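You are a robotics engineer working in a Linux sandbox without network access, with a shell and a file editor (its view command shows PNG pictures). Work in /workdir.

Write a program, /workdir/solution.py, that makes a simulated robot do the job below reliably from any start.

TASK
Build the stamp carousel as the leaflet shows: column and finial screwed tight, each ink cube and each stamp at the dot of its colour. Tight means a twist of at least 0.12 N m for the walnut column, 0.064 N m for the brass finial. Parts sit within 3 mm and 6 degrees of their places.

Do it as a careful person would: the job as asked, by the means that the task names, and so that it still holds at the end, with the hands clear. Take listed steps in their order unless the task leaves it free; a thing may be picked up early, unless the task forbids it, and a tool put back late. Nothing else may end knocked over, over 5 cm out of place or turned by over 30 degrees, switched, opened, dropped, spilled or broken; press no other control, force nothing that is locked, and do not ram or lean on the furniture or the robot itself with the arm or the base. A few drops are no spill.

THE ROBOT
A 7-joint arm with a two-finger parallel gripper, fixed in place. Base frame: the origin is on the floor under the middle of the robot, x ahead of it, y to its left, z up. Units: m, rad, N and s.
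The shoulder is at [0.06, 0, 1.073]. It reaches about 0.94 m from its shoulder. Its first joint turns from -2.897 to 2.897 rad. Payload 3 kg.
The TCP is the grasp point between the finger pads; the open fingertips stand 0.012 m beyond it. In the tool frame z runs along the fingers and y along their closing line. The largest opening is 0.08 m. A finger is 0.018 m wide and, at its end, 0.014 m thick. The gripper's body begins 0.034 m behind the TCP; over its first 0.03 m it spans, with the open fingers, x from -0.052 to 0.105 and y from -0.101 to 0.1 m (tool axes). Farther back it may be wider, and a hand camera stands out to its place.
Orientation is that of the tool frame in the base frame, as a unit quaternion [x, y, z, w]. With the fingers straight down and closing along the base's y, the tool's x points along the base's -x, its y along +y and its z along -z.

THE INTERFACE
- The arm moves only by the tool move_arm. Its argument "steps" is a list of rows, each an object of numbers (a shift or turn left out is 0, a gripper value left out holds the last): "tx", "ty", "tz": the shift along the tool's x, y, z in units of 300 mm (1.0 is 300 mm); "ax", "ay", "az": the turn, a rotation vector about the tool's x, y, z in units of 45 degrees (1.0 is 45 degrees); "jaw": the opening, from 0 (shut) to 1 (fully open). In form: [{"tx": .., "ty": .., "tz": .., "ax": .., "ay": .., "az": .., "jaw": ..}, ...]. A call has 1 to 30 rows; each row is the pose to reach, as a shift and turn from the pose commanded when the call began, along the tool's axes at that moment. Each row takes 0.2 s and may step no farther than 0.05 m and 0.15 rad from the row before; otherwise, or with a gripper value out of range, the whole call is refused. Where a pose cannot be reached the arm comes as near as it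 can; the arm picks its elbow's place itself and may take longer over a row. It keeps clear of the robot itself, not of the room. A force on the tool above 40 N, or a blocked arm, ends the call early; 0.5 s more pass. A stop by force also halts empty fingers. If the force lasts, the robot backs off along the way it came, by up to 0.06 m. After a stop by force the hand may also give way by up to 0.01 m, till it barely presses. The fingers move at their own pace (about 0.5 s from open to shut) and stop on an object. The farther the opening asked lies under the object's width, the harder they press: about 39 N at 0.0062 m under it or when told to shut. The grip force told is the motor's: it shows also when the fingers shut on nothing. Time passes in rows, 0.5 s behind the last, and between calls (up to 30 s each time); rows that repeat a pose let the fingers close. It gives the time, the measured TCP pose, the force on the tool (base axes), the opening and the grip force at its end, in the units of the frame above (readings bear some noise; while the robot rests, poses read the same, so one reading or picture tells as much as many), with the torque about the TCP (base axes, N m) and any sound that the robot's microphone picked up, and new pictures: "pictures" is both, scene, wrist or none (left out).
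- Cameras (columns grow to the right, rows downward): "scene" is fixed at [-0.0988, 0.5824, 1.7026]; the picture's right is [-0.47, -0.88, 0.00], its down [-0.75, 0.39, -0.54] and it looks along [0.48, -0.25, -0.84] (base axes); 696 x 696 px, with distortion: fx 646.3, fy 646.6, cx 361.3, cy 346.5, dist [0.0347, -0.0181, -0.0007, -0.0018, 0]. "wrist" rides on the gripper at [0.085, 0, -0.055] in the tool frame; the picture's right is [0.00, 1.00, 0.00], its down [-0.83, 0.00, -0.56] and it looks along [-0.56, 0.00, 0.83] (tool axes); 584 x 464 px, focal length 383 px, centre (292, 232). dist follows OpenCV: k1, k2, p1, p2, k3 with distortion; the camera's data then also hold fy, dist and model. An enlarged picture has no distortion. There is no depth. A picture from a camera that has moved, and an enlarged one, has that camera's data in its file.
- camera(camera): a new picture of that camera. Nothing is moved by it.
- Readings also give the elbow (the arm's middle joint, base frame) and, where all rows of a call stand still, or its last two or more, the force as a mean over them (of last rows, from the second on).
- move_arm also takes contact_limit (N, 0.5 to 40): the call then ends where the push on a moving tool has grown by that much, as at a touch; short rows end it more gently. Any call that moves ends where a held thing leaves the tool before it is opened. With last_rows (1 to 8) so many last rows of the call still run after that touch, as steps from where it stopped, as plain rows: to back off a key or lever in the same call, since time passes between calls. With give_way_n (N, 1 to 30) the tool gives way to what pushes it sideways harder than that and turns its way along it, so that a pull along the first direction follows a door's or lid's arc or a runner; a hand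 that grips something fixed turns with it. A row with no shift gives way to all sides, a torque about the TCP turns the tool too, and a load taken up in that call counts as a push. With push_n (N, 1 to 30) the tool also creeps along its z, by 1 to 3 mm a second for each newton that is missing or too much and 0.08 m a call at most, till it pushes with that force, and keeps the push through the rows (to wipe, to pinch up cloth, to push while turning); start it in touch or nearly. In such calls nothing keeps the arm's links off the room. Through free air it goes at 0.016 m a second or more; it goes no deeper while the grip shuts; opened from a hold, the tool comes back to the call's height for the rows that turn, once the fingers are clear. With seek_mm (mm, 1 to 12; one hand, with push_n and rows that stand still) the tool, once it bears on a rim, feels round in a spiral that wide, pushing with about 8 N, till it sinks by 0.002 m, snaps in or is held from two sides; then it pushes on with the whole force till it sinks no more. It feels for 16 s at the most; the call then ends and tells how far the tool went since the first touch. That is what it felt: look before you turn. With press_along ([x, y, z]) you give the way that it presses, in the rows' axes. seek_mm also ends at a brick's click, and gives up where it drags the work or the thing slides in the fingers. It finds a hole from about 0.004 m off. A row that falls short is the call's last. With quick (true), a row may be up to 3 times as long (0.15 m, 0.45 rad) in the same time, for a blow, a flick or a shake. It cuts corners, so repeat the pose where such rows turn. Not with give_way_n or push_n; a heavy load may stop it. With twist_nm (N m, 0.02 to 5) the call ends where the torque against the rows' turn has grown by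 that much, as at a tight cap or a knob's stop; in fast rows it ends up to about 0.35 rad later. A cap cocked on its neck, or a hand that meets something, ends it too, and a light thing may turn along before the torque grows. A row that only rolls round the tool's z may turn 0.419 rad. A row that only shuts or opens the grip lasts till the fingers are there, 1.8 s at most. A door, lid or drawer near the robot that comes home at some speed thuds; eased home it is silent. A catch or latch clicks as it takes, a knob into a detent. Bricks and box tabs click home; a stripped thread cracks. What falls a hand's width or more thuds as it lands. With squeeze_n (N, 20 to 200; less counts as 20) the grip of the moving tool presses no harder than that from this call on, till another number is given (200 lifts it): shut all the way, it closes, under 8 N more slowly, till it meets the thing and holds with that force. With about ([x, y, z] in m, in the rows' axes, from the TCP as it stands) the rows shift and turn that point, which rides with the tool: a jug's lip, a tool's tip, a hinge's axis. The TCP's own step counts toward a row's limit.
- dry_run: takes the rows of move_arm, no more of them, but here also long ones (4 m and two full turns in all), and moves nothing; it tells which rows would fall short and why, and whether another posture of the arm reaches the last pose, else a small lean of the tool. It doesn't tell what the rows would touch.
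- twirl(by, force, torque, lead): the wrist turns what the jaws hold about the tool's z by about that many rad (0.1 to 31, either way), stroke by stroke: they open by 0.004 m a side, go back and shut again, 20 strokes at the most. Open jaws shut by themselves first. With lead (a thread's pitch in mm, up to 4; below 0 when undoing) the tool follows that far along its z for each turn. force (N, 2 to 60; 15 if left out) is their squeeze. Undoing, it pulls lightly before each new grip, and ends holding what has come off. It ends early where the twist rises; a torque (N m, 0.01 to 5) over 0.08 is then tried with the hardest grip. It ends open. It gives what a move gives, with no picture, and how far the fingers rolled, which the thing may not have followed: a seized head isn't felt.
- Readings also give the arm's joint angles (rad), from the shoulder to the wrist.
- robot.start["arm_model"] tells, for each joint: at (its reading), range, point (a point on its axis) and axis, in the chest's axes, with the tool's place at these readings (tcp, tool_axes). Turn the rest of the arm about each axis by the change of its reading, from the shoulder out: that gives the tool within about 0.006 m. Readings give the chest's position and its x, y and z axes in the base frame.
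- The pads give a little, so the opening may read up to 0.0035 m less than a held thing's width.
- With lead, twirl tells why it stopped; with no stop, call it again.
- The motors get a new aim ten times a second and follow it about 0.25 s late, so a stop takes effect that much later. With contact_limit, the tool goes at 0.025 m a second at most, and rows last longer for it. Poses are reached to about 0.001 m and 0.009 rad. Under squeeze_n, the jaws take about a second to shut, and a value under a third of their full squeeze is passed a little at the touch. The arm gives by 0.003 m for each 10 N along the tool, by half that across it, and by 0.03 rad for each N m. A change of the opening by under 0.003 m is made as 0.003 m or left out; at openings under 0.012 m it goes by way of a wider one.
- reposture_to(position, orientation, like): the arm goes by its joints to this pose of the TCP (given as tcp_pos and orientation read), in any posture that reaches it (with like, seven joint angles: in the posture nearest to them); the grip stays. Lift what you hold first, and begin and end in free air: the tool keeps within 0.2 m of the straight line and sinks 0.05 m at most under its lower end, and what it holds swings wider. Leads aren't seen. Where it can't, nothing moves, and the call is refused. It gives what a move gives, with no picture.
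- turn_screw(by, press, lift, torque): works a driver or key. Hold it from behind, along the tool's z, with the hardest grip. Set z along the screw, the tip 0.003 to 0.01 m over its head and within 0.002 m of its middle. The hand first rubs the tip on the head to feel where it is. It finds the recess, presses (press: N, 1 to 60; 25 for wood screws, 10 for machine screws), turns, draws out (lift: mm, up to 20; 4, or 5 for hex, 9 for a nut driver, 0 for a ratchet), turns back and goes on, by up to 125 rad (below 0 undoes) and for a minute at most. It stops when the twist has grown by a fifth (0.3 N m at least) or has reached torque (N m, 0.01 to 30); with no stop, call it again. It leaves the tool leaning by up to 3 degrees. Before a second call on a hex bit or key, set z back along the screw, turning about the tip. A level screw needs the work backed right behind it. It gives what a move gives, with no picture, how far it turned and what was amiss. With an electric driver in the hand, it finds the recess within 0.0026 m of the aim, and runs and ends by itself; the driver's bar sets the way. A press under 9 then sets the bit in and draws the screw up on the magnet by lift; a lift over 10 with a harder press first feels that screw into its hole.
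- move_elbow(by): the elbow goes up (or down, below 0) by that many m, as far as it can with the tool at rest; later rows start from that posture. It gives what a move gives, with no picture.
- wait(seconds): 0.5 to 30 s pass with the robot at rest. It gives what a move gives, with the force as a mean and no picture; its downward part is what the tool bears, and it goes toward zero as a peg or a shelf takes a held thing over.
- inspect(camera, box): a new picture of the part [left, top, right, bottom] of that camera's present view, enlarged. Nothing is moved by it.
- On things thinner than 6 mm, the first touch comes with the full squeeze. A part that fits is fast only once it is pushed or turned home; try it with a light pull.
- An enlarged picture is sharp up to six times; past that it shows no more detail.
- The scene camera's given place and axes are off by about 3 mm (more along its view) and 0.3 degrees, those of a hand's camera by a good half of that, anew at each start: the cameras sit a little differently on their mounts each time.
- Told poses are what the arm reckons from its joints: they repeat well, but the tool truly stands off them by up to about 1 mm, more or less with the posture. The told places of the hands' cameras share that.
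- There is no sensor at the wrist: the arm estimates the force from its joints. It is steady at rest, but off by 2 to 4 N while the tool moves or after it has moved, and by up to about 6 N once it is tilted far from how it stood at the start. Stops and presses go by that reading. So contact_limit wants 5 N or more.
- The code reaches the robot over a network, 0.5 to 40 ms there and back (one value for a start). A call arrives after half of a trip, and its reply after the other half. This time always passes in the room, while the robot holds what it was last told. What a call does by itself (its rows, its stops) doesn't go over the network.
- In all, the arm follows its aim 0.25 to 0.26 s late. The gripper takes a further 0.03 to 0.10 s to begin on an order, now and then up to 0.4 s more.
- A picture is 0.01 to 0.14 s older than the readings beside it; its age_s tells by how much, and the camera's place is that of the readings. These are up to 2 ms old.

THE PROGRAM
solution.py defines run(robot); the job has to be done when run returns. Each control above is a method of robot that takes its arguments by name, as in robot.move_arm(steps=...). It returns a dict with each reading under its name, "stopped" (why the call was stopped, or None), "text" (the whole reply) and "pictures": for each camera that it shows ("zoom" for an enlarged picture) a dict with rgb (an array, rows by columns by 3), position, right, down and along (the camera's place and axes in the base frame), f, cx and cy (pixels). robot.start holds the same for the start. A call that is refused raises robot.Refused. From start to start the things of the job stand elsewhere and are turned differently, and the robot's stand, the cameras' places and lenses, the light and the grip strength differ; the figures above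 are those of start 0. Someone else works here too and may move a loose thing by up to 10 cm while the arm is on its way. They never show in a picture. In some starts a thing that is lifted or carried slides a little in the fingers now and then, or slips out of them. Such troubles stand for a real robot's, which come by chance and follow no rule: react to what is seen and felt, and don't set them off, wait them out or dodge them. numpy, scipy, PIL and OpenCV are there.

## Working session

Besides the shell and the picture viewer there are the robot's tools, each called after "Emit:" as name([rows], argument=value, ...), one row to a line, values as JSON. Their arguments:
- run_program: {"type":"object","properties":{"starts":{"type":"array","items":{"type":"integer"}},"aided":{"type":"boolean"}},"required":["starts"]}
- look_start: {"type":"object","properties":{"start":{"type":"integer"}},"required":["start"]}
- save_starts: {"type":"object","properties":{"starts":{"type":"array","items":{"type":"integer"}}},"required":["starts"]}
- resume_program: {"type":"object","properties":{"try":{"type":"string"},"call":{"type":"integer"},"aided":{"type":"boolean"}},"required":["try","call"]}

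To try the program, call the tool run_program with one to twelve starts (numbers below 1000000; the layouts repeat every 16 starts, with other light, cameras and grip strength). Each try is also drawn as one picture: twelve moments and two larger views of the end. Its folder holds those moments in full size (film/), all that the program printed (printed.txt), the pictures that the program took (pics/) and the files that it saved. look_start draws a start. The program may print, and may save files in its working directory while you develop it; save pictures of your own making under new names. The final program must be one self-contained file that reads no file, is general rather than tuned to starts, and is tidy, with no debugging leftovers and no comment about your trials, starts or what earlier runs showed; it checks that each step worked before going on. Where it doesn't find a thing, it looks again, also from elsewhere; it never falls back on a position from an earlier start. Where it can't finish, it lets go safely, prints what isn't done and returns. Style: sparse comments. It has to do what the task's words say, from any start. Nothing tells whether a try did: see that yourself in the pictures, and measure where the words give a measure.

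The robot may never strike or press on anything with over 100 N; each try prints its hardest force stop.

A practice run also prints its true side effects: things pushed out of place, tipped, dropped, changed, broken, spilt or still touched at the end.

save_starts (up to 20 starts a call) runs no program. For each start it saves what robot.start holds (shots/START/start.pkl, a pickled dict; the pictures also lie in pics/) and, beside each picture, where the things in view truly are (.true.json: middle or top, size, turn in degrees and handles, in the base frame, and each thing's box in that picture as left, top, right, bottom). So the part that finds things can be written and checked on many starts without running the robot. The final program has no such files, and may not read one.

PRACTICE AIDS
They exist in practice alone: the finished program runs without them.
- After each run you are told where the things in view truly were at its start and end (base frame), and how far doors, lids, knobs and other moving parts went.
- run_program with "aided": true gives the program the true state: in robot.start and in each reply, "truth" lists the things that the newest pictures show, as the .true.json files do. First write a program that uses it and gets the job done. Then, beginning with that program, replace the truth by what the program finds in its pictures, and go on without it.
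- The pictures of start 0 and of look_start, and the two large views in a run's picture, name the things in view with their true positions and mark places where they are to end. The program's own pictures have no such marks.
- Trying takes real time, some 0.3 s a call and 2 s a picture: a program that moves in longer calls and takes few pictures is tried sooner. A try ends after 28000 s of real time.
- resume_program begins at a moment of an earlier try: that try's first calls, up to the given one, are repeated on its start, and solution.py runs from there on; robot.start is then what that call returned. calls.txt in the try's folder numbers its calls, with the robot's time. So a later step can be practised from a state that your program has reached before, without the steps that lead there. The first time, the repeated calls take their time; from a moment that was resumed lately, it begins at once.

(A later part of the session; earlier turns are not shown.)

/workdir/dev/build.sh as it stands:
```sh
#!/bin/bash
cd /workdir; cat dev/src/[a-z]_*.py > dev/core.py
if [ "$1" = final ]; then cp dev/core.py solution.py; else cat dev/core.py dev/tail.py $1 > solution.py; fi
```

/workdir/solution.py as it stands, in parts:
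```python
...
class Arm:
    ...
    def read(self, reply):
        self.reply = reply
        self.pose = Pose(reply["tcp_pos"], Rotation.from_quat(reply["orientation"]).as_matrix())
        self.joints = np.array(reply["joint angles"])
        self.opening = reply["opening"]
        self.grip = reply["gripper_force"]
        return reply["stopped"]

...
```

```bash
cd /workdir && cat dev/src/f_worker.py
```

```text
# ---------------------------------------------------------------- looking, picking and carrying

SLIDING = np.array([0.2 * MM, 0.3 * MM, 3 * MM, 0.005, 0.004, 0.03])
PIVOTING = np.array([2 * MM, 0.3 * MM, 3 * MM, 0.02, 0.1, 0.02])
MOUNT_SLACK = np.array([2 * MM, 2 * MM, 2 * MM, 0.004, 0.004, 0.004])
WHOLE_BOARD = (-0.27, 0, 0.27)


class Worker:
    def __init__(self, robot):
        self.robot = robot
        self.arm = Arm(robot)
        self.bench = Bench(self.arm.chain.shoulder)
        self.planner = Planner(self.bench, self.arm)
        pictures = robot.start["pictures"]
        self.wrist, self.scene = (Camera(name, np.array(pictures[name]["rgb"].shape[1::-1]))
                                  for name in ("wrist", "scene"))
        self.lens = View(pictures["wrist"], self.wrist)
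        self.mount = self.arm.pose.inverse() @ self.lens.told
        self.held = self.grasp = self.in_hand = None
        self.lost = set()
        self.was_stopped = False

    @property
    def load(self):
        return self.held and (self.held, self.in_hand)

    def look(self, point=None, radius=None):
        """A picture from the hand; enlarged, if a point is given."""
        if point is None:
            picture = self.robot.camera(camera="wrist")["pictures"]["wrist"]
        else:
            size, local = self.wrist.size, (self.arm.pose @ self.mount).local(point)
            half = np.round(size * np.clip(radius * self.lens.f / local[2] / size[1], 1 / 12, 1 / 2))
            centre = np.round(np.clip(local[:2] / local[2] * self.lens.f + self.lens.centre, half, size - half))
            box = [int(value) for value in (*(centre - half), *(centre + half))]
            picture = self.robot.inspect(camera="wrist", box=box)["pictures"]["zoom"]
        if self.held:
            self.held.pose = self.arm.pose @ self.in_hand
        return View(picture, self.wrist, (finger_shape(self.arm.opening).pieces, self.arm.pose))

    def look_at(self, part):
        return self.look(part.middle, part.shape.radius + 14 * MM)

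    def overview(self):
        reply = self.robot.inspect(camera="scene", box=[0, 0, *map(int, self.scene.size)])
        return View(reply["pictures"]["zoom"], self.scene)

    def viewpoint(self, point, yaw, slants, distance):
        """A tool pose from which the camera looks at the point, at the first of the slants that can be had."""
        for slant in slants:
            R = tool_down(yaw) @ turn(Y * (angle_between(self.mount.axis, Z) - slant))
            tool = Pose(point - R @ (self.mount.axis * distance + self.mount.p), R)
            if self.planner.can_stand(tool, self.arm.opening, 20 * MM, self.load):
                return tool
        return None

    def perch(self, point):
        """A tool pose at or over the point with the fingers down, turned little from the present one."""
        yaw = lean_and_yaw(self.arm.pose.R)[1]
        for rise, more in itertools.product((0, 0.03, 0.06, 0.1), sorted(np.arange(-5, 6) * 0.6, key=abs)):
            tool = Pose(point + Z * rise, tool_down(yaw + more))
            if self.planner.can_stand(tool, self.arm.opening):
                return tool
        raise Trouble("there is no place to look from")

    def check(self, stopped=None):
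        """Raises if the load has gone, or if the arm was stopped."""
        if self.held and (self.arm.opening < self.grasp.width - 6 * MM or self.arm.grip < 3):
            part, self.held = self.held, None
            part.pose = None
            self.lost.add(part)
            raise Trouble(f"the {part.name} slipped out of the fingers")
        if stopped:
            raise Trouble(stopped)

    def travel(self, goal, onward=None):
        """Goes to the goal, in a posture that allows it to go straight on to another pose."""
        legs = None if self.was_stopped else self.planner.route(goal, self.load, 1.7 if self.held else 0.9, onward)
        self.was_stopped = False
        if not legs:
            self.unwind(goal)
            legs = self.planner.route(goal, self.load, 1.7, onward)
        if not legs:
            self.planner.barred += [goal, onward or goal]
            raise Trouble("the arm finds no way to its goal")
        legs[-1] += [goal] * STANDING_ROWS
        for leg in legs:
            stopped = self.arm.follow(leg)
            self.was_stopped = bool(stopped)
            self.check(stopped)

    def unwind(self, goal):
        """Brings the arm back to its plain posture, high over the bench and turned toward the goal."""
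        arm, chain, z = self.arm, self.arm.chain, self.bench.board.p[2] + 0.3
        here, there = chain.bearing(arm.pose.p), chain.bearing(goal.p)
        bearing = here + np.clip(wrap(there - here), -0.7, 0.7)
        roll = np.clip(wrap(lean_and_yaw(goal.R)[1] - there - HANDY_YAW), -2, 2)
        x, y, _ = chain.shoulder + 0.52 * level(bearing)
        plain = Pose([x, y, z], tool_down(bearing + HANDY_YAW + roll))
        arm.move(arm.pose + Z * max(z - arm.pose.p[2], 0))
        try:
            self.check(arm.reposture(plain))
        except self.robot.Refused:
            arm.move(Pose(plain.p, tool_down(lean_and_yaw(arm.pose.R)[1])))
            self.check(arm.reposture(plain))

    # ------------------------------------------------------------ finding things

    def sweep(self, along, out=-0.04, yaw=0.0, distance=0.42):
        """Pictures of the bench from above, at places along the board."""
        board, views = self.bench.board, []
        points = [board.place(np.array([x, out, 0])) for x in along]
        if norm(points[-1] - self.arm.pose.p) < norm(points[0] - self.arm.pose.p):
            points.reverse()
        for point in points:
            tools = (self.viewpoint(point, board.yaw - np.pi / 2 + yaw + more, (0.3, 0.45, 0.6, 0.15, 0.75), distance)
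                     for more in (0, 0.6, -0.6, 1.2, -1.2))
            tool = next((tool for tool in tools if tool), None)
            if tool:
                self.travel(tool)
                views.append(self.look())
        return views

    def survey(self):
        bench = self.bench
        self.arm.set_jaws(Arm.FULL_OPENING)
        self.scene.balance(self.overview())
        bench.map_board([self.overview()])
        views = self.sweep(WHOLE_BOARD)
        if not views:
            raise Trouble("the board is out of reach")
        self.wrist.balance(views[len(views) // 2])
        views = [View(view.picture, self.wrist, view.fingers) for view in views]
        poses = [pose for view, z in itertools.product(views, bench.board.p[2] + np.arange(-8, 9) * 4 * MM)
                 for pose in poses_from_dots(view, FOOT_DOTS, z)[:1]]
        if not bench.accept(bench.foot, bench.best_of(bench.foot, poses, views, shift_grid(2 * MM, 2 * MM)), 0.3):
            raise Trouble("the foot is not in view")
        bench.map_board(views + [self.overview()], bench.foot.pose.p[2])
        self.lost = {part for part in bench.parts[1:] if not bench.search(part, views, 0.4)}
        for part in bench.parts:
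            if part in self.lost:
                with contextlib.suppress(Trouble):
                    self.find(part)
        self.calibrate()
        bench.map_board(views + [self.overview()], bench.foot.pose.p[2])
        for part in bench.loose():
            part.pose = bench.settle(part, part.pose, views)
        if bench.column.pose and rest_of(bench.column.pose) == UPRIGHT:
            bench.peg.pose = bench.column.pose
        bench.foot.placed = True

    def take_stock(self):
        """Looks anew where the carousel and the loose parts are."""
        bench, views = self.bench, self.sweep(WHOLE_BOARD)
        for part in [bench.wheel, bench.foot, *bench.parts[2:]]:
            if views and (part is bench.top_base or not part.placed) and not bench.is_covered(part):
                found = part.pose and bench.remeasure(part, views) or bench.search(part, views)
                (self.lost.discard if found else self.lost.add)(part)

    def calibrate(self):
        """Learns how the camera sits on the hand, from pictures of the foot taken all round."""
        foot, views = self.bench.foot, []
        centre = foot.pose.p + Z * FOOT_TOP
        for yaw, slant in ((1.7, 0.6), (2.4, 0.2), (3.1, 0.6), (3.9, 0.9), (4.6, 0.6), (5.3, 0.2), (6.0, 0.6)):
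            tools = (self.viewpoint(centre, self.arm.chain.bearing(centre) + yaw, [slant], distance)
                     for distance in (0.23, 0.28, 0.33))
            tool = next((tool for tool in tools if tool), None)
            if tool:
                self.travel(tool)
                views.append(self.look())
        others = self.bench.others(foot)
        pose = fit(foot.shape, foot.pose, views, others, LEVEL, reaches=(6, 5, 4, 3, 2, 1.2, 0.7),
                   mount_slack=MOUNT_SLACK)
        if len(views) < 3 or min(edge_match(foot.shape, pose, view, others)[0] for view in views) < 0.4:
            self.wrist.correction = Pose(np.zeros(3))
            raise Trouble("the pictures of the foot disagree")
        foot.pose = pose

    def find(self, part):
        """Looks for a part from here, and then from farther and farther afield."""
        self.lost.add(part)
        looks = ((0.55, lambda: [self.look()]),
                 (0.35, lambda: self.sweep(WHOLE_BOARD)),
                 (0.3, lambda: self.sweep((-0.42, -0.14, 0.14, 0.42), 0.06, 0.9, 0.36)),
                 (0.3, lambda: self.sweep((-0.42, -0.14, 0.14, 0.42), -0.1, -0.9, 0.36)),
                 (0.22, lambda: self.sweep(WHOLE_BOARD, -0.1)),
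                 (0.25, lambda: [self.overview()]))
        for least, look in looks:
            views = look()
            if views and self.bench.search(part, views, least):
                self.lost.discard(part)
                return
        raise Trouble(f"the {part.name} is nowhere to be seen")

    def look_twice(self, tool, take):
        """Pictures from another side, and then from the tool pose itself."""
        planner, views = self.planner, []
        sides = [tool.turned(tool.axis * angle, tool.p) for angle in np.outer((2.3, 1.7, 1.1, 0.6), (1, -1)).flat]
        sides += [tool + (0.04 * Z + 0.07 * level(k * np.pi / 3)) for k in range(6)]
        side = next((pose for pose in sides if planner.can_stand(pose, self.arm.opening)), None)
        for pose in (side, tool) if side else (tool,):
            self.travel(pose)
            views.append(take())
        return views

    # ------------------------------------------------------------ handling things

    def choose_grasp(self, part, liking=None):
        """A grasp, and the rest to set the part down in; no rest, if it can be fitted from that grasp."""
        grasp = self.planner.straight_grasp(part, liking)
        return (grasp, None) if grasp else self.planner.removal(part)

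    def fetch(self, part, just_move=False):
        """Takes the part by its proper grip, after standing it up or bringing it nearer if need be."""
        bench, moved = self.bench, []
        if self.held:
            raise Trouble(f"the {self.held.name} is still in the hand")
        for _ in range(12):
            if part in self.lost:
                self.find(part)
            grasp, rest = self.choose_grasp(part)
            self.arm.set_jaws(Arm.FULL_OPENING)
            before = part.middle
            lookout = grasp.hover if grasp else self.perch(before + Z * 0.08)
            if not bench.remeasure(part, self.look_twice(lookout, lambda: self.look_at(part))):
                self.find(part)
                continue
            if norm(part.middle - before) > 8 * MM:
                continue
            grasp, rest = self.planner.removal(part) if just_move else self.choose_grasp(part, grasp)
            if not grasp:
                moved.append(self.make_room(part, moved))
                continue
            self.take(part, grasp)
            if rest is None:
                return
            self.put_aside(rest)
            if just_move:
                return
        raise Trouble(f"the {part.name} cannot be taken")

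    def make_room(self, part, moved):
        """Moves one more neighbour out of the way, and returns it."""
        neighbours = [other for other in self.bench.loose()
                      if other not in (part, *moved) and norm(other.middle - part.middle) < other.shape.radius + 0.1]
        for other in sorted(neighbours, key=lambda other: norm(other.middle - part.middle)):
            if self.planner.removal(other)[0]:
                self.fetch(other, just_move=True)
                return other
        self.lost.add(part)
        raise Trouble(f"the hand cannot get at the {part.name}")

    def take(self, part, grasp):
        arm = self.arm
        arm.set_jaws(grasp.opening)
        self.travel(grasp.hover, grasp.tool)
        if not arm.creep(grasp.tool, limit=8, shift=5 * MM):
            self.check(arm.settle(grasp.tool))
        elif norm(arm.pose.p - grasp.tool.p) < 3 * MM:
            self.check(arm.move(arm.pose + Z * 2 * MM))
        else:
            raise Trouble(f"the fingers met something on their way to the {part.name}")
        miss = arm.pose.inverse() @ grasp.tool  # the closing fingers undo it across the pads
        in_hand = Pose(miss.p * (X + Z), turn(turn_vector(miss.R) * Y)) @ grasp.hand.inverse()
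        arm.set_jaws(0)
        if not -4.5 * MM < arm.opening - grasp.width < 1.5 * MM:
            self.lost.add(part)
            raise Trouble(f"the fingers did not close on the {part.name}")
        self.held, self.grasp, self.in_hand = part, grasp, in_hand
        part.placed = False
        if self.bench.hangs(part):
            self.check(arm.creep(arm.pose + Z * STAMP_LIFT))
            self.check(arm.creep(arm.pose + unit((part.pose.p - self.bench.wheel.pose.p) * [1, 1, 0]) * 0.045))
        self.check(arm.move(arm.pose + Z * 22 * MM, shift=8 * MM))

    def measure_load(self):
        """Finds how the part sits in the fingers now: it may have slid down, spun or even pivoted."""
        part, tool = self.held, self.arm.pose
        part.pose = tool @ self.in_hand
        view = self.look_at(part)
        grip, jaw_axis = tool @ Pose(Z * GRIP_DEPTH), tool.R[:, 1]
        down = unit(jaw_axis * jaw_axis[2] - Z)

        def fits_from(slides, turns, slack, doubt):
            for slide, vector in itertools.product(slides, turns):
                pose = (part.pose + down * slide * MM).turned(vector, grip.p)
                pose = fit(part.shape, pose, [view], [], slack, grip, reaches=(2, 1.2, 0.7, 0.5))
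                yield edge_match(part.shape, pose, view, [])[0] - doubt - 0.004 * abs(slide), pose

        spins = np.arange(-5, 6) * 0.05 if part is self.bench.wheel else [0]
        fits = list(fits_from((0, 3, 6, 9, -3), np.outer(spins, tool.axis), SLIDING, 0))
        if max(score for score, _ in fits) < 0.65:
            fits += fits_from((0, 4, 8), np.outer(np.arange(-5, 6) * 0.08, jaw_axis), PIVOTING, 0.1)
        score, pose = max(fits, key=lambda entry: entry[0])
        if score < 0.3:
            raise Trouble(f"the {part.name} is not as expected in the fingers")
        part.pose, self.in_hand = pose, tool.inverse() @ pose

    def carrying(self, point, yaw):
        """The tool pose, of that yaw, at which the load stands upright on the point."""
        R = tool_down(yaw)
        R = turn(swing(R @ self.in_hand.axis, Z)) @ R
        return Pose(point - R @ self.in_hand.p, R)

    def lower(self, tool, force=6):
        """Goes down to the tool pose till the load touches; tells how far above that pose it did."""
        touched = self.arm.creep(tool + -Z * 9 * MM, force)
        self.check(None if touched else f"nothing bears the {self.held.name} where it should")
        return self.arm.pose.p[2] - tool.p[2]

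    def release(self):
        part, self.held = self.held, None
        part.pose = self.arm.pose @ self.in_hand
        self.arm.set_jaws(self.grasp.opening)

    def withdraw(self, distance=HOVER):
        self.check(self.arm.move(self.arm.pose + -distance * self.arm.pose.axis, shift=0.02))

    def place_to_put(self, rest, spots):
        """A tool pose at which to let the load go, if possible one that the arm can get to as it is."""
        tools, best = self.planner.set_downs(self.held, self.in_hand.inverse(), rest, self.grasp.opening, spots), None
        for tool in itertools.islice(tools, 10):
            if self.planner.route(tool + Z * 20 * MM, self.load, 1.7, tool):
                return tool
            best = best or tool
        if not best:
            raise Trouble(f"there is no place to put the {self.held.name}")
        return best

    def put_aside(self, rest):
        part = self.held
        part.pose = self.arm.pose @ self.in_hand
        spots = self.planner.free_spots(part)
        tool = self.place_to_put(rest, spots)
        self.travel(tool + Z * 20 * MM, tool)
        with contextlib.suppress(Trouble):
            self.measure_load()
            tool = self.place_to_put(rest, sorted(spots, key=lambda spot: norm(spot - part.middle)))
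        if not self.arm.pose.is_near(tool + Z * 20 * MM, 15 * MM, 0.2):
            self.travel(tool + Z * 20 * MM, tool)
        self.check(self.arm.move(tool + Z * 12 * MM, shift=0.01))
        self.lower(tool)
        self.release()
        self.withdraw()
        yaw = heading(part.pose.axis) if rest == ON_SIDE else part.pose.yaw
        part.pose = part.resting(rest, yaw, self.bench.ground(part.middle))
```

```bash
cd /workdir && cat dev/src/g_job.py; W=170 dev/lg 023_start5004 60 175 | cut -c1-170 | grep -v "^ *[0-9]* [0-9.]* see .* stamp" | head -90
```

```text
# ---------------------------------------------------------------- the job

THREADS = {  # pitch in mm, twist to tighten with, height of the TCP on the part while tightening
    "column": (1.25, 0.2, 97 * MM), "finial": (1.0, 0.12, 15 * MM)}
THREAD_LENGTH = 5.5 * MM
NOTCH_STOPS = np.array([(-1.5, -1, -2.2), (0, 1, 2.2)]) * MM  # a notch lets its stamp stray only outward
PROBES = sorted(block(range(-2, 3), range(-2, 3), [0]) * MM, key=lambda p: np.hypot(p[0] - 0.1 * MM, 1.3 * p[1]))[:19]


class Job(Worker):
    def is_home(self, part, leeway=1):
        if part in self.lost:
            return False
        home = self.bench.home(part)
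        miss = home.local(part.middle) - part.shape.middle
        if part.kind == "stamp":
            miss -= miss.clip(*NOTCH_STOPS)
        twist = wrap(part.pose.yaw - home.yaw, np.pi / 2) if part.kind == "cube" else 0
        return max(norm(miss[:2]), abs(miss[2])) < 2.3 * MM * leeway and max(part.pose.tilt, abs(twist)) < 0.08 * leeway

    def confirm(self, *parts):
        """Looks from two sides which of the parts are at home; tells whether all are."""
        bench = self.bench
        middle = np.mean([bench.home(part).place(part.shape.middle) for part in parts], axis=0)
        height = parts[0].shape.middle[2] + (0.08 if len(parts) == 1 else 0.13)
        views = self.look_twice(self.perch(middle + Z * height), self.look)
        if bench.wheel.placed and not bench.remeasure(bench.wheel, views):
            raise Trouble("the wheel is not where it was")
        for part in parts:
            part.placed = False
            if not bench.remeasure(part, views):
                self.lost.add(part)
            elif self.is_home(part, leeway=1 if len(parts) == 1 else 1.3):
                part.pose = Pose(bench.home(part).p, turn(Z * part.pose.yaw))
                part.placed = True
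        return all(part.placed for part in parts)

    def fitting_yaw(self, part, liking=None):
        """A yaw of the tool at which it can take the load home."""
        home, planner = self.bench.home(part), self.planner
        twist = -heading(tool_down(0) @ self.in_hand.R[:, 0])
        if part.kind == "cube":
            yaws = sorted(home.yaw + twist + np.arange(4) * np.pi / 2,
                          key=lambda yaw: planner.awkwardness(self.carrying(home.p, yaw)))
        elif part.kind == "stamp":
            yaws = home.yaw + np.array([0, 0.35, -0.35, 0.7, -0.7, np.pi])
        elif part.kind == "wheel":
            yaws = home.yaw + twist + np.array([0, 0.3, -0.3, 0.6, -0.6, 0.9, -0.9])
        else:
            yaws = self.arm.chain.bearing(home.p) + HANDY_YAW + np.array([0.7, 0, 1.4, -0.7])
        if liking is not None:
            yaws = sorted(yaws, key=lambda yaw: abs(wrap(yaw - liking)) > 0.15)
        close = self.bench.fitted() + [stamp for stamp in self.bench.loose() if self.bench.hangs(stamp)]
        for margin, yaw in itertools.product((8 * MM, 3 * MM), yaws):
            tool = self.carrying(home.p, yaw)
            if planner.can_work(tool, Z * HOVER, self.grasp.opening, margin, close, self.load):
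                return yaw
        raise Trouble(f"the hand cannot get to the place of the {part.name}")

    def approach(self, part, offset):
        """Brings the load near its place and looks at both; returns the tool's yaw for fitting it."""
        bench, yaw = self.bench, self.fitting_yaw(part)
        for _ in range(3):
            before, liking = bench.home(part).p, yaw
            self.travel(self.carrying(before + offset, yaw), self.carrying(before, yaw))
            self.measure_load()
            if angle_between(self.in_hand.axis, -Z) > 0.15:
                raise Trouble(f"the {part.name} has turned in the fingers")
            if part is not bench.wheel:
                base, views = bench.top_base, [self.look()]
                if not (bench.remeasure(base, views) or bench.search(base, views)):
                    raise Trouble(f"the {base.name} is not where it was")
            yaw = self.fitting_yaw(part, liking)
            if norm(bench.home(part).p - before) < 8 * MM and abs(wrap(yaw - liking)) < 0.2:
                return yaw
        raise Trouble(f"the {part.name} does not keep still")

    def insert(self, part, yaw, seat, rim, force=6, is_in=lambda: True):
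        """Lowers the load past a rim to a seat (heights over its home); where it is caught, tries a little aside."""
        arm = self.arm
        for shift in PROBES:
            tool = self.carrying(self.bench.home(part).p + tool_down(yaw) @ shift + Z * seat, yaw)
            above = tool + Z * (rim - seat + 4 * MM)
            self.check(arm.move(above, shift=0.01))
            self.check(arm.settle(above))
            if self.lower(tool, force=force) < 2 * MM and is_in():
                return
            self.check(arm.move(above, shift=0.01))
            self.measure_load()
        raise Trouble(f"the {part.name} does not go in")

    def seat_cube(self, cube):
        yaw = self.approach(cube, Z * 45 * MM)
        self.insert(cube, yaw, 0, FOOT_TOP - RECESS_FLOOR)

    def mount_wheel(self, wheel):
        rim = COLUMN_TOP - COLUMN_SHOULDER
        yaw = self.approach(wheel, Z * (rim + 20 * MM))
        self.insert(wheel, yaw, 0, rim, force=10)

    def catch_thread(self):
        """Gives the load a first part of a turn; tells whether it then withstands a light pull."""
        arm, part = self.arm, self.held
        pose, lead = arm.pose, THREADS[part.kind][0] * MM / (2 * np.pi)
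        axis = pose.place(self.in_hand.p)
        self.check(arm.follow([pose.turned(-Z * a, axis) + -Z * a * lead for a in np.arange(1, 17) * 0.125]))
        turned = arm.pose
        if not arm.creep(turned + Z * 6 * MM, shift=1 * MM):
            return False
        self.check(arm.move(turned))
        return True

    def start_thread(self, part):
        yaw = self.approach(part, Z * 40 * MM)
        self.insert(part, yaw, THREAD_LENGTH, 12 * MM, force=8, is_in=self.catch_thread)

    def tighten(self, part):
        arm = self.arm
        lead, torque, grip_height = THREADS[part.kind]
        home = self.bench.home(part).p
        height, firm = np.clip(part.pose.p[2] - home[2], 0, THREAD_LENGTH), 0
        for _ in range(12):
            tool = Pose(home + Z * (height + grip_height), tool_down(arm.chain.bearing(home) + HANDY_YAW + 1))
            arm.set_jaws(42 * MM)
            self.travel(tool)
            self.check(arm.settle(tool))
            rolled, tight = arm.twirl(10, lead, torque)
            height = max(height - rolled / (2 * np.pi) * lead * MM, 0)
            firm = firm + 1 if tight else 0
            if firm >= 2 and rolled < 0.4:
                arm.set_jaws(42 * MM)
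                part.pose = Pose(home)
                return
        raise Trouble(f"the {part.name} does not get tight")

    def hang_stamp(self, stamp):
        arm = self.arm
        entry = self.bench.home(stamp).R[:, 0] * 44 * MM + Z * STAMP_LIFT
        for _ in range(3):
            yaw = self.approach(stamp, entry)
            tool = self.carrying(self.bench.home(stamp).p, yaw)
            self.check(arm.move(tool + entry, shift=0.015))
            self.check(arm.settle(tool + entry))
            if not arm.creep(tool + Z * STAMP_LIFT, shift=4 * MM):
                self.check(arm.settle(tool + Z * STAMP_LIFT))
                self.lower(tool, force=5)
                return
            self.check()
            self.check(arm.move(tool + entry, shift=0.01))
        raise Trouble(f"the {stamp.name} does not go into its notch")

    def install(self, part):
        if self.bench.top_base in self.lost:
            self.find(self.bench.top_base)
        if part.kind in THREADS:
            if not self.is_home(part, leeway=3):
                self.fetch(part)
                self.start_thread(part)
                self.release()
            self.tighten(part)
        elif self.is_home(part, leeway=3) and self.confirm(part):
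            return
        else:
            self.fetch(part)
            {"cube": self.seat_cube, "wheel": self.mount_wheel, "stamp": self.hang_stamp}[part.kind](part)
            self.release()
        self.withdraw()
        if not self.confirm(part):
            raise Trouble(f"the {part.name} is not in its place")

    def is_on_thread(self):
        if not self.held or self.held.kind not in THREADS:
            return False
        return norm(self.arm.pose.place(self.in_hand.p) - self.bench.home(self.held).p) < THREAD_LENGTH + 2 * MM

    def free_hand(self):
        """Sets down what is held, and rises."""
        arm = self.arm
        if self.is_on_thread():
            self.release()
        for rest in (UPRIGHT, ON_SIDE, UPSIDE_DOWN):
            with contextlib.suppress(Trouble, self.robot.Refused):
                self.check()
                if self.held:
                    self.put_aside(rest)
        if self.held:
            spot = self.planner.free_spots(self.held)[0]
            self.travel(Pose(spot + Z * 0.15, tool_down(arm.chain.bearing(spot) + HANDY_YAW)))
            arm.creep(arm.pose + -Z * 0.15, shift=5 * MM)
            self.lost.add(self.held)
            self.release()
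        arm.set_jaws(arm.opening + JAW_ROOM)
        arm.move(arm.pose + -0.05 * arm.pose.axis, shift=0.015)
        arm.set_jaws(Arm.FULL_OPENING)

    def attempt(self, step, *arguments, tries=6):
        """Runs a step till it works; after each mishap the hand is freed and the bench is looked over."""
        self.planner.barred = []
        for n in range(tries):
            try:
                if n and self.bench.foot.placed:
                    self.free_hand()
                    self.take_stock()
                step(*arguments)
                return True
            except (Trouble, self.robot.Refused) as trouble:
                print(f"Mishap: {trouble}")
        with contextlib.suppress(Trouble, self.robot.Refused):
            self.free_hand()
        return False

    def complete(self, parts):
        """Installs a group of parts, and makes sure that none was disturbed by the later ones."""
        for again in range(3):
            if again:
                self.attempt(self.confirm, *parts, tries=2)
            missing = [part for part in parts if not part.placed]
            if not all([self.attempt(self.install, part) for part in missing]):
                return False
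            if len(parts) == 1 or not missing:
                break
        return True

    def build(self):
        """Returns the parts that are not in their places."""
        bench = self.bench
        if self.attempt(self.survey):
            self.complete(bench.cubes)
            if all(self.complete([part]) for part in (bench.column, bench.wheel, bench.finial)):
                self.complete(bench.stamps)
            self.attempt(self.sweep, [0], tries=2)
        return [part.name for part in bench.parts[1:] if not part.placed]


def run(robot):
    missing = Job(robot).build()
    print("Not in place: " + ", ".join(missing) if missing else "The carousel is built.")
 62 80.8 opening 0.0312 22.2
 66 84.0 load black cube e0.69 d [-0. -0.1 0.1] rot [-0. 0. 0.3] p [-0.1 -0.1 21.2] 
 67 84.0 see foot e0.69 c0.97 [239.3 581.1 764.8] t0.1 y-0.8
 70 89.2 move_arm [197.5 626.9 788.8] F [0.3, -1.1, 2.2] op 0.0312 ['stopped in row 5: TOUCH'] q [1.4 0.7 -0.1 1.8 0.1 0.6 -0.3]
 70 89.2 lowered to 5.3
 72 90.6 load black cube e0.71 d [-2. 0.2 1.1] rot [-0.2 -1.2 0.2] p [-2.1 0.1 22.3] 
 75 95.9 move_arm [197.5 625. 783.4] F [-0.2, 0.8, 1.6] op 0.0312 ['stopped in row 9: TOUCH'] q [1.4 0.7 -0.1 1.8 0.1 0.6 -0.2]
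 75 95.9 lowered to -1.2
 86 110.8 see black cube e0.55 c0.71 [197. 624.1 770.3] t0.0 y-1.0
 86 110.8 home? False black cube [-0.5 -2.2 -2.5]
 86 110.8 TROUBLE the black cube is not in its place
 99 124.6 see wheel e0.58 c0.91 [-106.7 601.7 761.4] t0.0 y52.6
 99 124.6 see foot e0.41 c1.00 [241.9 581.5 764.8] t0.1 y-0.6
 99 124.6 see foot e0.41 c1.00 [241.9 581.5 764.8] t0.1 y-0.6
 99 124.6 see walnut column e0.61 c0.53 [377.7 641.4 811.7] t0.0 y-2.9
 99 124.6 see brass finial e0.53 c0.64 [383.6 504.1 761.6] t0.0 y-7.3
 99 124.6 see red cube e0.59 c0.88 [106.6 585.9 760.5] t10.7 y8.0
 99 124.6 see green cube e0.58 c0.93 [110.5 426.1 757.6] t21.8 y50.7
 99 124.6 see blue cube e0.46 c0.97 [107.9 655.5 758.9] t0.0 y7.3
 99 124.6 see black cube e0.53 c0.91 [199. 626.3 769.6] t0.0 y0.4
 107 145.1 see black cube e0.57 c0.69 [197.6 624.8 771.9] t0.0 y-0.5
 107 145.1 home? True black cube [0.3 -1.3 -1. ]
 107 145.1 STEP install blue cube
 116 158.4 see blue cube e0.71 c0.94 [106.2 656.2 760.2] t0.0 y7.4
 116 158.4 take blue cube 14 [0. 0.] aside 0 lean 0
 122 167.1 opening 0.0312 22.4
 126 172.2 load blue cube e0.76 d [-2.3 0. 1. ] rot [-0.1 -0.6 0.1] p [-2.2 0. 22. ] 
 127 172.2 see foot e0.69 c1.00 [240.3 582.9 764.8] t0.2 y-0.6
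 130 178.4 move_arm [284.5 625.4 782.6] F [1.4, -0.5, 2.1] op 0.0312 ['stopped in row 9: TOUCH'] q [1.7 0.9 -0.5 1.7 0.6 0.8 0.9]
 130 178.4 lowered to -1.8
 141 199.1 see blue cube e0.76 c0.89 [284.5 625.2 771.3] t0.0 y-90.8
 141 199.1 home? True blue cube [-0.8 0. -1.5]
 141 199.1 STEP install green cube
 151 214.8 see green cube e0.67 c0.92 [112.4 426.6 757.2] t17.7 y52.7
 151 214.8 take green cube 14 [-0. -16.] aside 0 lean 10
 161 229.2 opening 0.0315 22.4
 161 229.2 put_aside 0
 165 234.0 load green cube e0.77 d [-9.6 0. 0.3] rot [-0.6 -27.6 0.8] p [-13.5 0. 21.1] 
 171 241.1 move_arm [38. 496.6 774.1] F [0.2, -1.0, -1.0] op 0.0315 ['stopped in row 9: TOUCH'] q [2. 0.7 -0.3 2. -0.4 1.1 -0.5]
 171 241.1 lowered to -0.5
```

```bash
cd /workdir && dev/build.sh final && wc solution.py && python -c "import ast;ast.parse(open('solution.py').read())" && (python -m pyflakes solution.py 2>&1 | head); grep -n "open(\|pickle\|truth\|import " solution.py; grep -c "#" solution.py; grep -n "#" solution.py; md5sum solution.py; cp solution.py dev/final_v1.py
```

```text
 1820 10180 87619 solution.py
python3.13: No module named pyflakes
2:import contextlib
3:import functools
4:import itertools
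6:import cv2
7:import numpy as np
8:from scipy.spatial import ConvexHull
9:from scipy.spatial.transform import Rotation
22
20:# ---------------------------------------------------------------- geometry
105:# ---------------------------------------------------------------- shapes of the kit (in mm)
231:# ---------------------------------------------------------------- shape of the hand (tool frame, mm)
257:# ---------------------------------------------------------------- the arm
259:STANDING_ROWS = 3  # let the arm come to rest
260:HANDY_YAW = 3.9  # of the tool against the arm's bearing, with the wrist in the middle of its range
410:# ---------------------------------------------------------------- pictures
414:COLOURS = {  # ranges of hue, saturation and brightness (against the picture's median)
537:# ---------------------------------------------------------------- matching shapes to pictures
706:# ---------------------------------------------------------------- the parts and the bench
986:        if part is self.finial and best[0] < 0.62:  # nearly a ball, so it may lie quite another way
1014:# ---------------------------------------------------------------- planning
1016:GRIPS = {  # heights along a part's axis at which it may be gripped, with its width there; the first serves to fit it
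1019:LENGTHS = {"finial": 21, "stamp": 64}  # of the parts that can also be gripped by their ends
1044:        self.barred = []  # tool poses to which the arm found no way
1235:# ---------------------------------------------------------------- looking, picking and carrying
1342:    # ------------------------------------------------------------ finding things
1441:    # ------------------------------------------------------------ handling things
1498:        miss = arm.pose.inverse() @ grasp.tool  # the closing fingers undo it across the pads
1584:# ---------------------------------------------------------------- the job
1586:THREADS = {  # pitch in mm, twist to tighten with, height of the TCP on the part while tightening
1589:NOTCH_STOPS = np.array([(-1.5, -1, -2.2), (0, 1, 2.2)]) * MM  # a notch lets its stamp stray only outward
648d14eb6743458907bba71aaa67725f  solution.py
```

Emit:
run_program(starts=[20000,21009,22018,23027,24036,25045,26054,27063], aided=false)

```text
start 20000: the program ran to its end; ended at 1266 s after 710 calls; force stops 0; side effects: none; picture: runs/024_start20000/film.png
truly, at the start (base frame, m): carousel foot middle [0.454, 0.251, 0.764], turned -87.0 degrees; red ink cube middle [0.389, 0.44, 0.759], turned -37.0 degrees; green ink cube middle [0.214, 0.395, 0.758], turned -93.0 degrees; blue ink cube middle [0.439, 0.49, 0.759], turned -37.0 degrees; black ink cube middle [0.3, 0.351, 0.759], turned -76.0 degrees; notched wheel middle [0.225, 0.582, 0.759], turned 100.0 degrees; pink flower stamp middle [0.776, 0.215, 0.781], turned 172.0 degrees; orange flower stamp middle [0.576, 0.09, 0.781], turned 68.0 degrees; yellow flower stamp middle [0.71, 0.105, 0.781], turned -45.0 degrees; green flower stamp middle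 [0.649, 0.03, 0.781], turned 90.0 degrees; blue flower stamp middle [0.713, 0.244, 0.781], turned 27.0 degrees; purple flower stamp middle [0.677, 0.166, 0.781], turned 57.0 degrees; walnut column middle [0.619, 0.288, 0.811], turned -45.0 degrees; brass finial middle [0.584, 0.2, 0.759], turned -98.0 degrees; teal craft board middle [0.474, 0.334, 0.751], turned -45.0 degrees
truly, at the end (base frame, m): carousel foot middle [0.454, 0.251, 0.764], turned -87.0 degrees; green ink cube middle [0.413, 0.205, 0.771], turned -86.0 degrees; blue ink cube middle [0.5, 0.21, 0.771], turned 4.0 degrees; black ink cube middle [0.495, 0.298, 0.771], turned -177.0 degrees; notched wheel middle [0.454, 0.251, 0.872], turned -88.0 degrees; pink flower stamp middle [0.395, 0.25, 0.853], turned 115.0 degrees; orange flower stamp middle [0.426, 0.198, 0.853], turned 70.0 degrees; yellow flower stamp middle [0.485, 0.2, 0.853], turned 17.0 degrees; green flower stamp middle [0.514, 0.254, 0.853], turned -133.0 degrees; blue flower stamp middle [0.484, 0.303, 0.853], turned -172.0 degrees; purple flower stamp middle [0.423, 0.302, 0.853], turned -62.0 degrees; walnut column middle [0.454, 0.251, 0.829], turned -4.0 degrees; brass finial middle [0.454, 0.251, 0.893], turned -116.0 degrees; teal craft board middle [0.474, 0.334, 0.751], turned -45.0 degrees
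The carousel is built.

start 21009: the program ran to its end; ended at 1412 s after 828 calls; force stops 0; side effects: none; picture: runs/024_start21009/film.png
truly, at the start (base frame, m): carousel foot middle [0.482, 0.342, 0.764], turned -44.0 degrees; red ink cube middle [0.388, 0.44, 0.759], turned -36.0 degrees; green ink cube middle [0.294, 0.311, 0.757], turned -170.0 degrees; blue ink cube middle [0.437, 0.49, 0.759], turned -36.0 degrees; black ink cube middle [0.336, 0.386, 0.759], turned -50.0 degrees; notched wheel middle [0.27, 0.592, 0.759], turned -25.0 degrees; pink flower stamp middle [0.769, 0.195, 0.781], turned -53.0 degrees; orange flower stamp middle [0.507, 0.017, 0.747], turned -100.0 degrees; yellow flower stamp middle [0.729, 0.103, 0.781], turned -165.0 degrees; green flower stamp middle [0.664, 0.018, 0.781], turned -2.0 degrees; blue flower stamp middle [0.684, 0.242, 0.781], turned -44.0 degrees; purple flower stamp middle [0.649, 0.175, 0.781], turned -23.0 degrees; walnut column middle [0.62, 0.291, 0.811], turned -44.0 degrees; brass finial middle [0.399, 0.202, 0.75], turned -88.0 degrees; teal craft board middle [0.475, 0.335, 0.751], turned -44.0 degrees
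truly, at the end (base frame, m): carousel foot middle [0.482, 0.342, 0.764], turned -44.0 degrees; red ink cube middle [0.419, 0.341, 0.771], turned -44.0 degrees; green ink cube middle [0.482, 0.28, 0.771], turned -135.0 degrees; blue ink cube middle [0.544, 0.342, 0.771], turned -134.0 degrees; black ink cube middle [0.481, 0.404, 0.771], turned -134.0 degrees; notched wheel middle [0.482, 0.342, 0.872], turned -56.0 degrees; pink flower stamp middle [0.432, 0.309, 0.853], turned -79.0 degrees; orange flower stamp middle [0.486, 0.282, 0.853], turned 35.0 degrees; yellow flower stamp middle [0.536, 0.316, 0.853], turned -58.0 degrees; green flower stamp middle [0.531, 0.376, 0.853], turned 166.0 degrees; blue flower stamp middle [0.479, 0.402, 0.853], turned -148.0 degrees; purple flower stamp middle [0.429, 0.37, 0.853], turned -106.0 degrees; walnut column middle [0.482, 0.342, 0.829], turned 2.0 degrees; brass finial middle [0.482, 0.342, 0.893], turned -14.0 degrees; teal craft board middle [0.475, 0.335, 0.751], turned -44.0 degrees
The carousel is built.

start 22018: the program ran to its end; ended at 1311 s after 746 calls; force stops 0; side effects: none; picture: runs/024_start22018/film.png
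truly, at the start (base frame, m): carousel foot middle [0.276, 0.546, 0.764], turned 0.0 degrees; red ink cube middle [0.141, 0.551, 0.759], turned 8.0 degrees; green ink cube middle [0.133, 0.407, 0.759], turned -38.0 degrees; blue ink cube middle [0.141, 0.621, 0.759], turned 8.0 degrees; black ink cube middle [0.141, 0.476, 0.759], turned -6.0 degrees; notched wheel middle [-0.087, 0.59, 0.759], turned -90.0 degrees; pink flower stamp middle [0.586, 0.611, 0.781], turned 0.0 degrees; orange flower stamp middle [0.508, 0.436, 0.781], turned -21.0 degrees; yellow flower stamp middle [0.591, 0.531, 0.781], turned 0.0 degrees; green flower stamp middle [0.636, 0.455, 0.781], turned 155.0 degrees; blue flower stamp middle [0.491, 0.636, 0.781], turned -89.0 degrees; purple flower stamp middle [0.521, 0.562, 0.781], turned 136.0 degrees; walnut column middle [0.411, 0.606, 0.811], turned 0.0 degrees; brass finial middle [0.412, 0.424, 0.759], turned 97.0 degrees; teal craft board middle [0.276, 0.536, 0.751], turned 0.0 degrees
truly, at the end (base frame, m): carousel foot middle [0.276, 0.546, 0.764], turned 0.0 degrees; red ink cube middle [0.231, 0.502, 0.771], turned 0.0 degrees; green ink cube middle [0.32, 0.501, 0.771], turned -90.0 degrees; blue ink cube middle [0.319, 0.589, 0.771], turned -90.0 degrees; black ink cube middle [0.231, 0.591, 0.771], turned -90.0 degrees; notched wheel middle [0.276, 0.546, 0.872], turned -5.0 degrees; pink flower stamp middle [0.271, 0.487, 0.853], turned 10.0 degrees; orange flower stamp middle [0.325, 0.513, 0.853], turned 33.0 degrees; yellow flower stamp middle [0.33, 0.573, 0.853], turned 115.0 degrees; green flower stamp middle [0.281, 0.607, 0.853], turned -10.0 degrees; blue flower stamp middle [0.225, 0.581, 0.853], turned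 151.0 degrees; purple flower stamp middle [0.221, 0.522, 0.853], turned 71.0 degrees; walnut column middle [0.276, 0.546, 0.829], turned 47.0 degrees; brass finial middle [0.276, 0.546, 0.893], turned 115.0 degrees; teal craft board middle [0.276, 0.536, 0.751], turned 0.0 degrees
The carousel is built.

start 23027: the program ran to its end; ended at 1348 s after 783 calls; force stops 0; side effects: none; picture: runs/024_start23027/film.png
truly, at the start (base frame, m): carousel foot middle [0.134, 0.617, 0.764], turned 0.0 degrees; red ink cube middle [-0.001, 0.622, 0.759], turned 8.0 degrees; green ink cube middle [-0.067, 0.46, 0.756], turned -155.0 degrees; blue ink cube middle [-0.001, 0.692, 0.759], turned 8.0 degrees; black ink cube middle [-0.002, 0.515, 0.759], turned 82.0 degrees; notched wheel middle [-0.208, 0.632, 0.759], turned 68.0 degrees; pink flower stamp middle [0.433, 0.675, 0.781], turned 79.0 degrees; orange flower stamp middle [0.349, 0.474, 0.781], turned 111.0 degrees; yellow flower stamp middle [0.449, 0.602, 0.781], turned 0.0 degrees; green flower stamp middle [0.576, 0.486, 0.754], turned 89.0 degrees; blue flower stamp middle [0.335, 0.706, 0.781], turned -121.0 degrees; purple flower stamp middle [0.354, 0.607, 0.781], turned 0.0 degrees; walnut column middle [0.269, 0.677, 0.811], turned 0.0 degrees; brass finial middle [0.234, 0.511, 0.759], turned -90.0 degrees; teal craft board middle [0.134, 0.607, 0.751], turned 0.0 degrees
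truly, at the end (base frame, m): carousel foot middle [0.134, 0.617, 0.764], turned 0.0 degrees; red ink cube middle [0.09, 0.572, 0.771], turned 0.0 degrees; green ink cube middle [0.179, 0.573, 0.771], turned 180.0 degrees; blue ink cube middle [0.178, 0.661, 0.771], turned -90.0 degrees; black ink cube middle [0.09, 0.66, 0.771], turned 0.0 degrees; notched wheel middle [0.134, 0.617, 0.872], turned -19.0 degrees; pink flower stamp middle [0.116, 0.561, 0.853], turned 42.0 degrees; orange flower stamp middle [0.173, 0.571, 0.853], turned 139.0 degrees; yellow flower stamp middle [0.192, 0.627, 0.853], turned 88.0 degrees; green flower stamp middle [0.154, 0.675, 0.853], turned 8.0 degrees; blue flower stamp middle [0.093, 0.662, 0.853], turned 126.0 degrees; purple flower stamp middle [0.075, 0.605, 0.853], turned -92.0 degrees; walnut column middle [0.134, 0.617, 0.829], turned 49.0 degrees; brass finial middle [0.134, 0.617, 0.893], turned -43.0 degrees; teal craft board middle [0.134, 0.607, 0.751], turned 0.0 degrees
The carousel is built.

start 24036: the program ran to its end; ended at 1503 s after 878 calls; force stops 0; side effects: none; picture: runs/024_start24036/film.png
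truly, at the start (base frame, m): carousel foot middle [0.24, 0.511, 0.764], turned 0.0 degrees; red ink cube middle [0.105, 0.516, 0.759], turned 8.0 degrees; green ink cube middle [0.047, 0.396, 0.759], turned 95.0 degrees; blue ink cube middle [0.105, 0.586, 0.759], turned 8.0 degrees; black ink cube middle [0.115, 0.383, 0.759], turned -140.0 degrees; notched wheel middle [-0.11, 0.586, 0.759], turned -135.0 degrees; pink flower stamp middle [0.55, 0.576, 0.781], turned 0.0 degrees; orange flower stamp middle [0.461, 0.414, 0.781], turned -44.0 degrees; yellow flower stamp middle [0.573, 0.457, 0.781], turned -33.0 degrees; green flower stamp middle [0.542, 0.311, 0.753], turned 152.0 degrees; blue flower stamp middle [0.437, 0.605, 0.781], turned 42.0 degrees; purple flower stamp middle [0.443, 0.497, 0.781], turned 125.0 degrees; walnut column middle [0.375, 0.571, 0.811], turned 0.0 degrees; brass finial middle [0.39, 0.385, 0.759], turned -82.0 degrees; teal craft board middle [0.24, 0.501, 0.751], turned 0.0 degrees
truly, at the end (base frame, m): carousel foot middle [0.241, 0.51, 0.764], turned 0.0 degrees; red ink cube middle [0.197, 0.467, 0.771], turned -90.0 degrees; green ink cube middle [0.285, 0.467, 0.771], turned 0.0 degrees; blue ink cube middle [0.284, 0.554, 0.771], turned -91.0 degrees; black ink cube middle [0.197, 0.555, 0.771], turned 179.0 degrees; notched wheel middle [0.241, 0.511, 0.872], turned -43.0 degrees; pink flower stamp middle [0.201, 0.468, 0.853], turned -45.0 degrees; orange flower stamp middle [0.26, 0.454, 0.853], turned -26.0 degrees; yellow flower stamp middle [0.302, 0.496, 0.853], turned 92.0 degrees; green flower stamp middle [0.281, 0.555, 0.853], turned 68.0 degrees; blue flower stamp middle [0.223, 0.569, 0.853],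 turned -178.0 degrees; purple flower stamp middle [0.185, 0.525, 0.853], turned 18.0 degrees; walnut column middle [0.241, 0.51, 0.829], turned 48.0 degrees; brass finial middle [0.241, 0.51, 0.893], turned -1.0 degrees; teal craft board middle [0.24, 0.501, 0.751], turned 0.0 degrees
Mishap: the yellow stamp slipped out of the fingers
The carousel is built.

start 25045: the program ran to its end; ended at 1397 s after 812 calls; force stops 0; side effects: none; picture: runs/024_start25045/film.png
truly, at the start (base frame, m): carousel foot middle [0.311, 0.581, 0.764], turned 0.0 degrees; red ink cube middle [0.176, 0.586, 0.759], turned 8.0 degrees; green ink cube middle [0.132, 0.429, 0.757], turned -173.0 degrees; blue ink cube middle [0.164, 0.702, 0.759], turned 179.0 degrees; black ink cube middle [0.148, 0.527, 0.759], turned 149.0 degrees; notched wheel middle [-0.046, 0.548, 0.759], turned -35.0 degrees; pink flower stamp middle [0.621, 0.646, 0.781], turned 0.0 degrees; orange flower stamp middle [0.538, 0.456, 0.781], turned -172.0 degrees; yellow flower stamp middle [0.652, 0.585, 0.781], turned 64.0 degrees; green flower stamp middle [0.619, 0.461, 0.781], turned -73.0 degrees; blue flower stamp middle [0.554, 0.687, 0.781], turned -8.0 degrees; purple flower stamp middle [0.556, 0.561, 0.781], turned -56.0 degrees; walnut column middle [0.446, 0.641, 0.811], turned 0.0 degrees; brass finial middle [0.477, 0.535, 0.759], turned -87.0 degrees; teal craft board middle [0.311, 0.571, 0.751], turned 0.0 degrees
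truly, at the end (base frame, m): carousel foot middle [0.311, 0.581, 0.764], turned 0.0 degrees; red ink cube middle [0.267, 0.537, 0.771], turned -90.0 degrees; green ink cube middle [0.355, 0.536, 0.771], turned -180.0 degrees; blue ink cube middle [0.355, 0.625, 0.771], turned 90.0 degrees; black ink cube middle [0.267, 0.626, 0.771], turned 180.0 degrees; notched wheel middle [0.311, 0.581, 0.872], turned -8.0 degrees; pink flower stamp middle [0.303, 0.523, 0.853], turned 6.0 degrees; orange flower stamp middle [0.358, 0.543, 0.853], turned -118.0 degrees; yellow flower stamp middle [0.367, 0.604, 0.853], turned -166.0 degrees; green flower stamp middle [0.319, 0.641, 0.853], turned 79.0 degrees; blue flower stamp middle [0.264, 0.618, 0.853], turned -115.0 degrees; purple flower stamp middle [0.255, 0.56, 0.853], turned -123.0 degrees; walnut column middle [0.311, 0.581, 0.829], turned 46.0 degrees; brass finial middle [0.311, 0.581, 0.893], turned -85.0 degrees; teal craft board middle [0.311, 0.571, 0.751], turned 0.0 degrees
The carousel is built.

start 26054: the program ran to its end; ended at 1313 s after 739 calls; force stops 0; side effects: none; picture: runs/024_start26054/film.png
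truly, at the start (base frame, m): carousel foot middle [0.276, 0.617, 0.764], turned 0.0 degrees; red ink cube middle [0.141, 0.622, 0.759], turned 8.0 degrees; green ink cube middle [0.017, 0.519, 0.759], turned -109.0 degrees; blue ink cube middle [0.137, 0.725, 0.759], turned -130.0 degrees; black ink cube middle [0.161, 0.482, 0.759], turned 27.0 degrees; notched wheel middle [-0.023, 0.653, 0.759], turned 52.0 degrees; pink flower stamp middle [0.576, 0.721, 0.781], turned 135.0 degrees; orange flower stamp middle [0.487, 0.482, 0.781], turned 147.0 degrees; yellow flower stamp middle [0.591, 0.602, 0.781], turned 0.0 degrees; green flower stamp middle [0.571, 0.493, 0.781], turned 65.0 degrees; blue flower stamp middle [0.507, 0.733, 0.781], turned -61.0 degrees; purple flower stamp middle [0.484, 0.556, 0.781], turned 23.0 degrees; walnut column middle [0.411, 0.677, 0.811], turned 0.0 degrees; brass finial middle [0.411, 0.557, 0.759], turned 0.0 degrees; teal craft board middle [0.276, 0.607, 0.751], turned 0.0 degrees
truly, at the end (base frame, m): carousel foot middle [0.276, 0.616, 0.764], turned 0.0 degrees; red ink cube middle [0.232, 0.572, 0.771], turned 0.0 degrees; green ink cube middle [0.319, 0.572, 0.771], turned -180.0 degrees; blue ink cube middle [0.319, 0.66, 0.771], turned 89.0 degrees; black ink cube middle [0.232, 0.66, 0.771], turned 0.0 degrees; notched wheel middle [0.275, 0.616, 0.872], turned -9.0 degrees; pink flower stamp middle [0.266, 0.557, 0.853], turned 70.0 degrees; orange flower stamp middle [0.323, 0.579, 0.853], turned -155.0 degrees; yellow flower stamp middle [0.33, 0.638, 0.853], turned 118.0 degrees; green flower stamp middle [0.285, 0.675, 0.853], turned -125.0 degrees; blue flower stamp middle [0.229, 0.655, 0.853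], turned -157.0 degrees; purple flower stamp middle [0.22, 0.597, 0.853], turned -51.0 degrees; walnut column middle [0.276, 0.616, 0.829], turned 49.0 degrees; brass finial middle [0.276, 0.616, 0.893], turned 7.0 degrees; teal craft board middle [0.276, 0.607, 0.751], turned 0.0 degrees
The carousel is built.

start 27063: the program ran to its end; ended at 1398 s after 821 calls; force stops 0; side effects: none; picture: runs/024_start27063/film.png
truly, at the start (base frame, m): carousel foot middle [0.134, 0.617, 0.764], turned 0.0 degrees; red ink cube middle [-0.033, 0.537, 0.759], turned -51.0 degrees; green ink cube middle [-0.115, 0.456, 0.756], turned -129.0 degrees; blue ink cube middle [-0.001, 0.692, 0.759], turned 8.0 degrees; black ink cube middle [-0.004, 0.472, 0.759], turned -86.0 degrees; notched wheel middle [-0.18, 0.587, 0.759], turned -144.0 degrees; pink flower stamp middle [0.442, 0.704, 0.781], turned -30.0 degrees; orange flower stamp middle [0.366, 0.508, 0.781], turned 38.0 degrees; yellow flower stamp middle [0.47, 0.584, 0.781], turned 172.0 degrees; green flower stamp middle [0.467, 0.503, 0.781], turned 36.0 degrees; blue flower stamp middle [0.371, 0.71, 0.781], turned -6.0 degrees; purple flower stamp middle [0.373, 0.588, 0.781], turned 26.0 degrees; walnut column middle [0.269, 0.677, 0.811], turned 0.0 degrees; brass finial middle [0.231, 0.484, 0.759], turned -173.0 degrees
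truly, at the end (base frame, m): carousel foot middle [0.135, 0.617, 0.764], turned 0.0 degrees; red ink cube middle [0.091, 0.573, 0.771], turned -90.0 degrees; green ink cube middle [0.179, 0.573, 0.771], turned 89.0 degrees; blue ink cube middle [0.179, 0.661, 0.771], turned -90.0 degrees; black ink cube middle [0.091, 0.661, 0.771], turned 179.0 degrees; notched wheel middle [0.135, 0.617, 0.872], turned -46.0 degrees; pink flower stamp middle [0.093, 0.576, 0.853], turned -91.0 degrees; orange flower stamp middle [0.15, 0.56, 0.853], turned 38.0 degrees; yellow flower stamp middle [0.192, 0.602, 0.853], turned -124.0 degrees; green flower stamp middle [0.179, 0.658, 0.853], turned 168.0 degrees; blue flower stamp middle [0.122, 0.675, 0.853], turned 151.0 degrees; purple flower stamp middle [0.079, 0.635, 0.853], turned -91.0 degrees; walnut column middle [0.135, 0.617, 0.829], turned 46.0 degrees; brass finial middle [0.135, 0.617, 0.893], turned -128.0 degrees; teal craft board middle [0.134, 0.607, 0.751], turned 0.0 degrees
Mishap: the purple stamp has turned in the fingers
The carousel is built.
```

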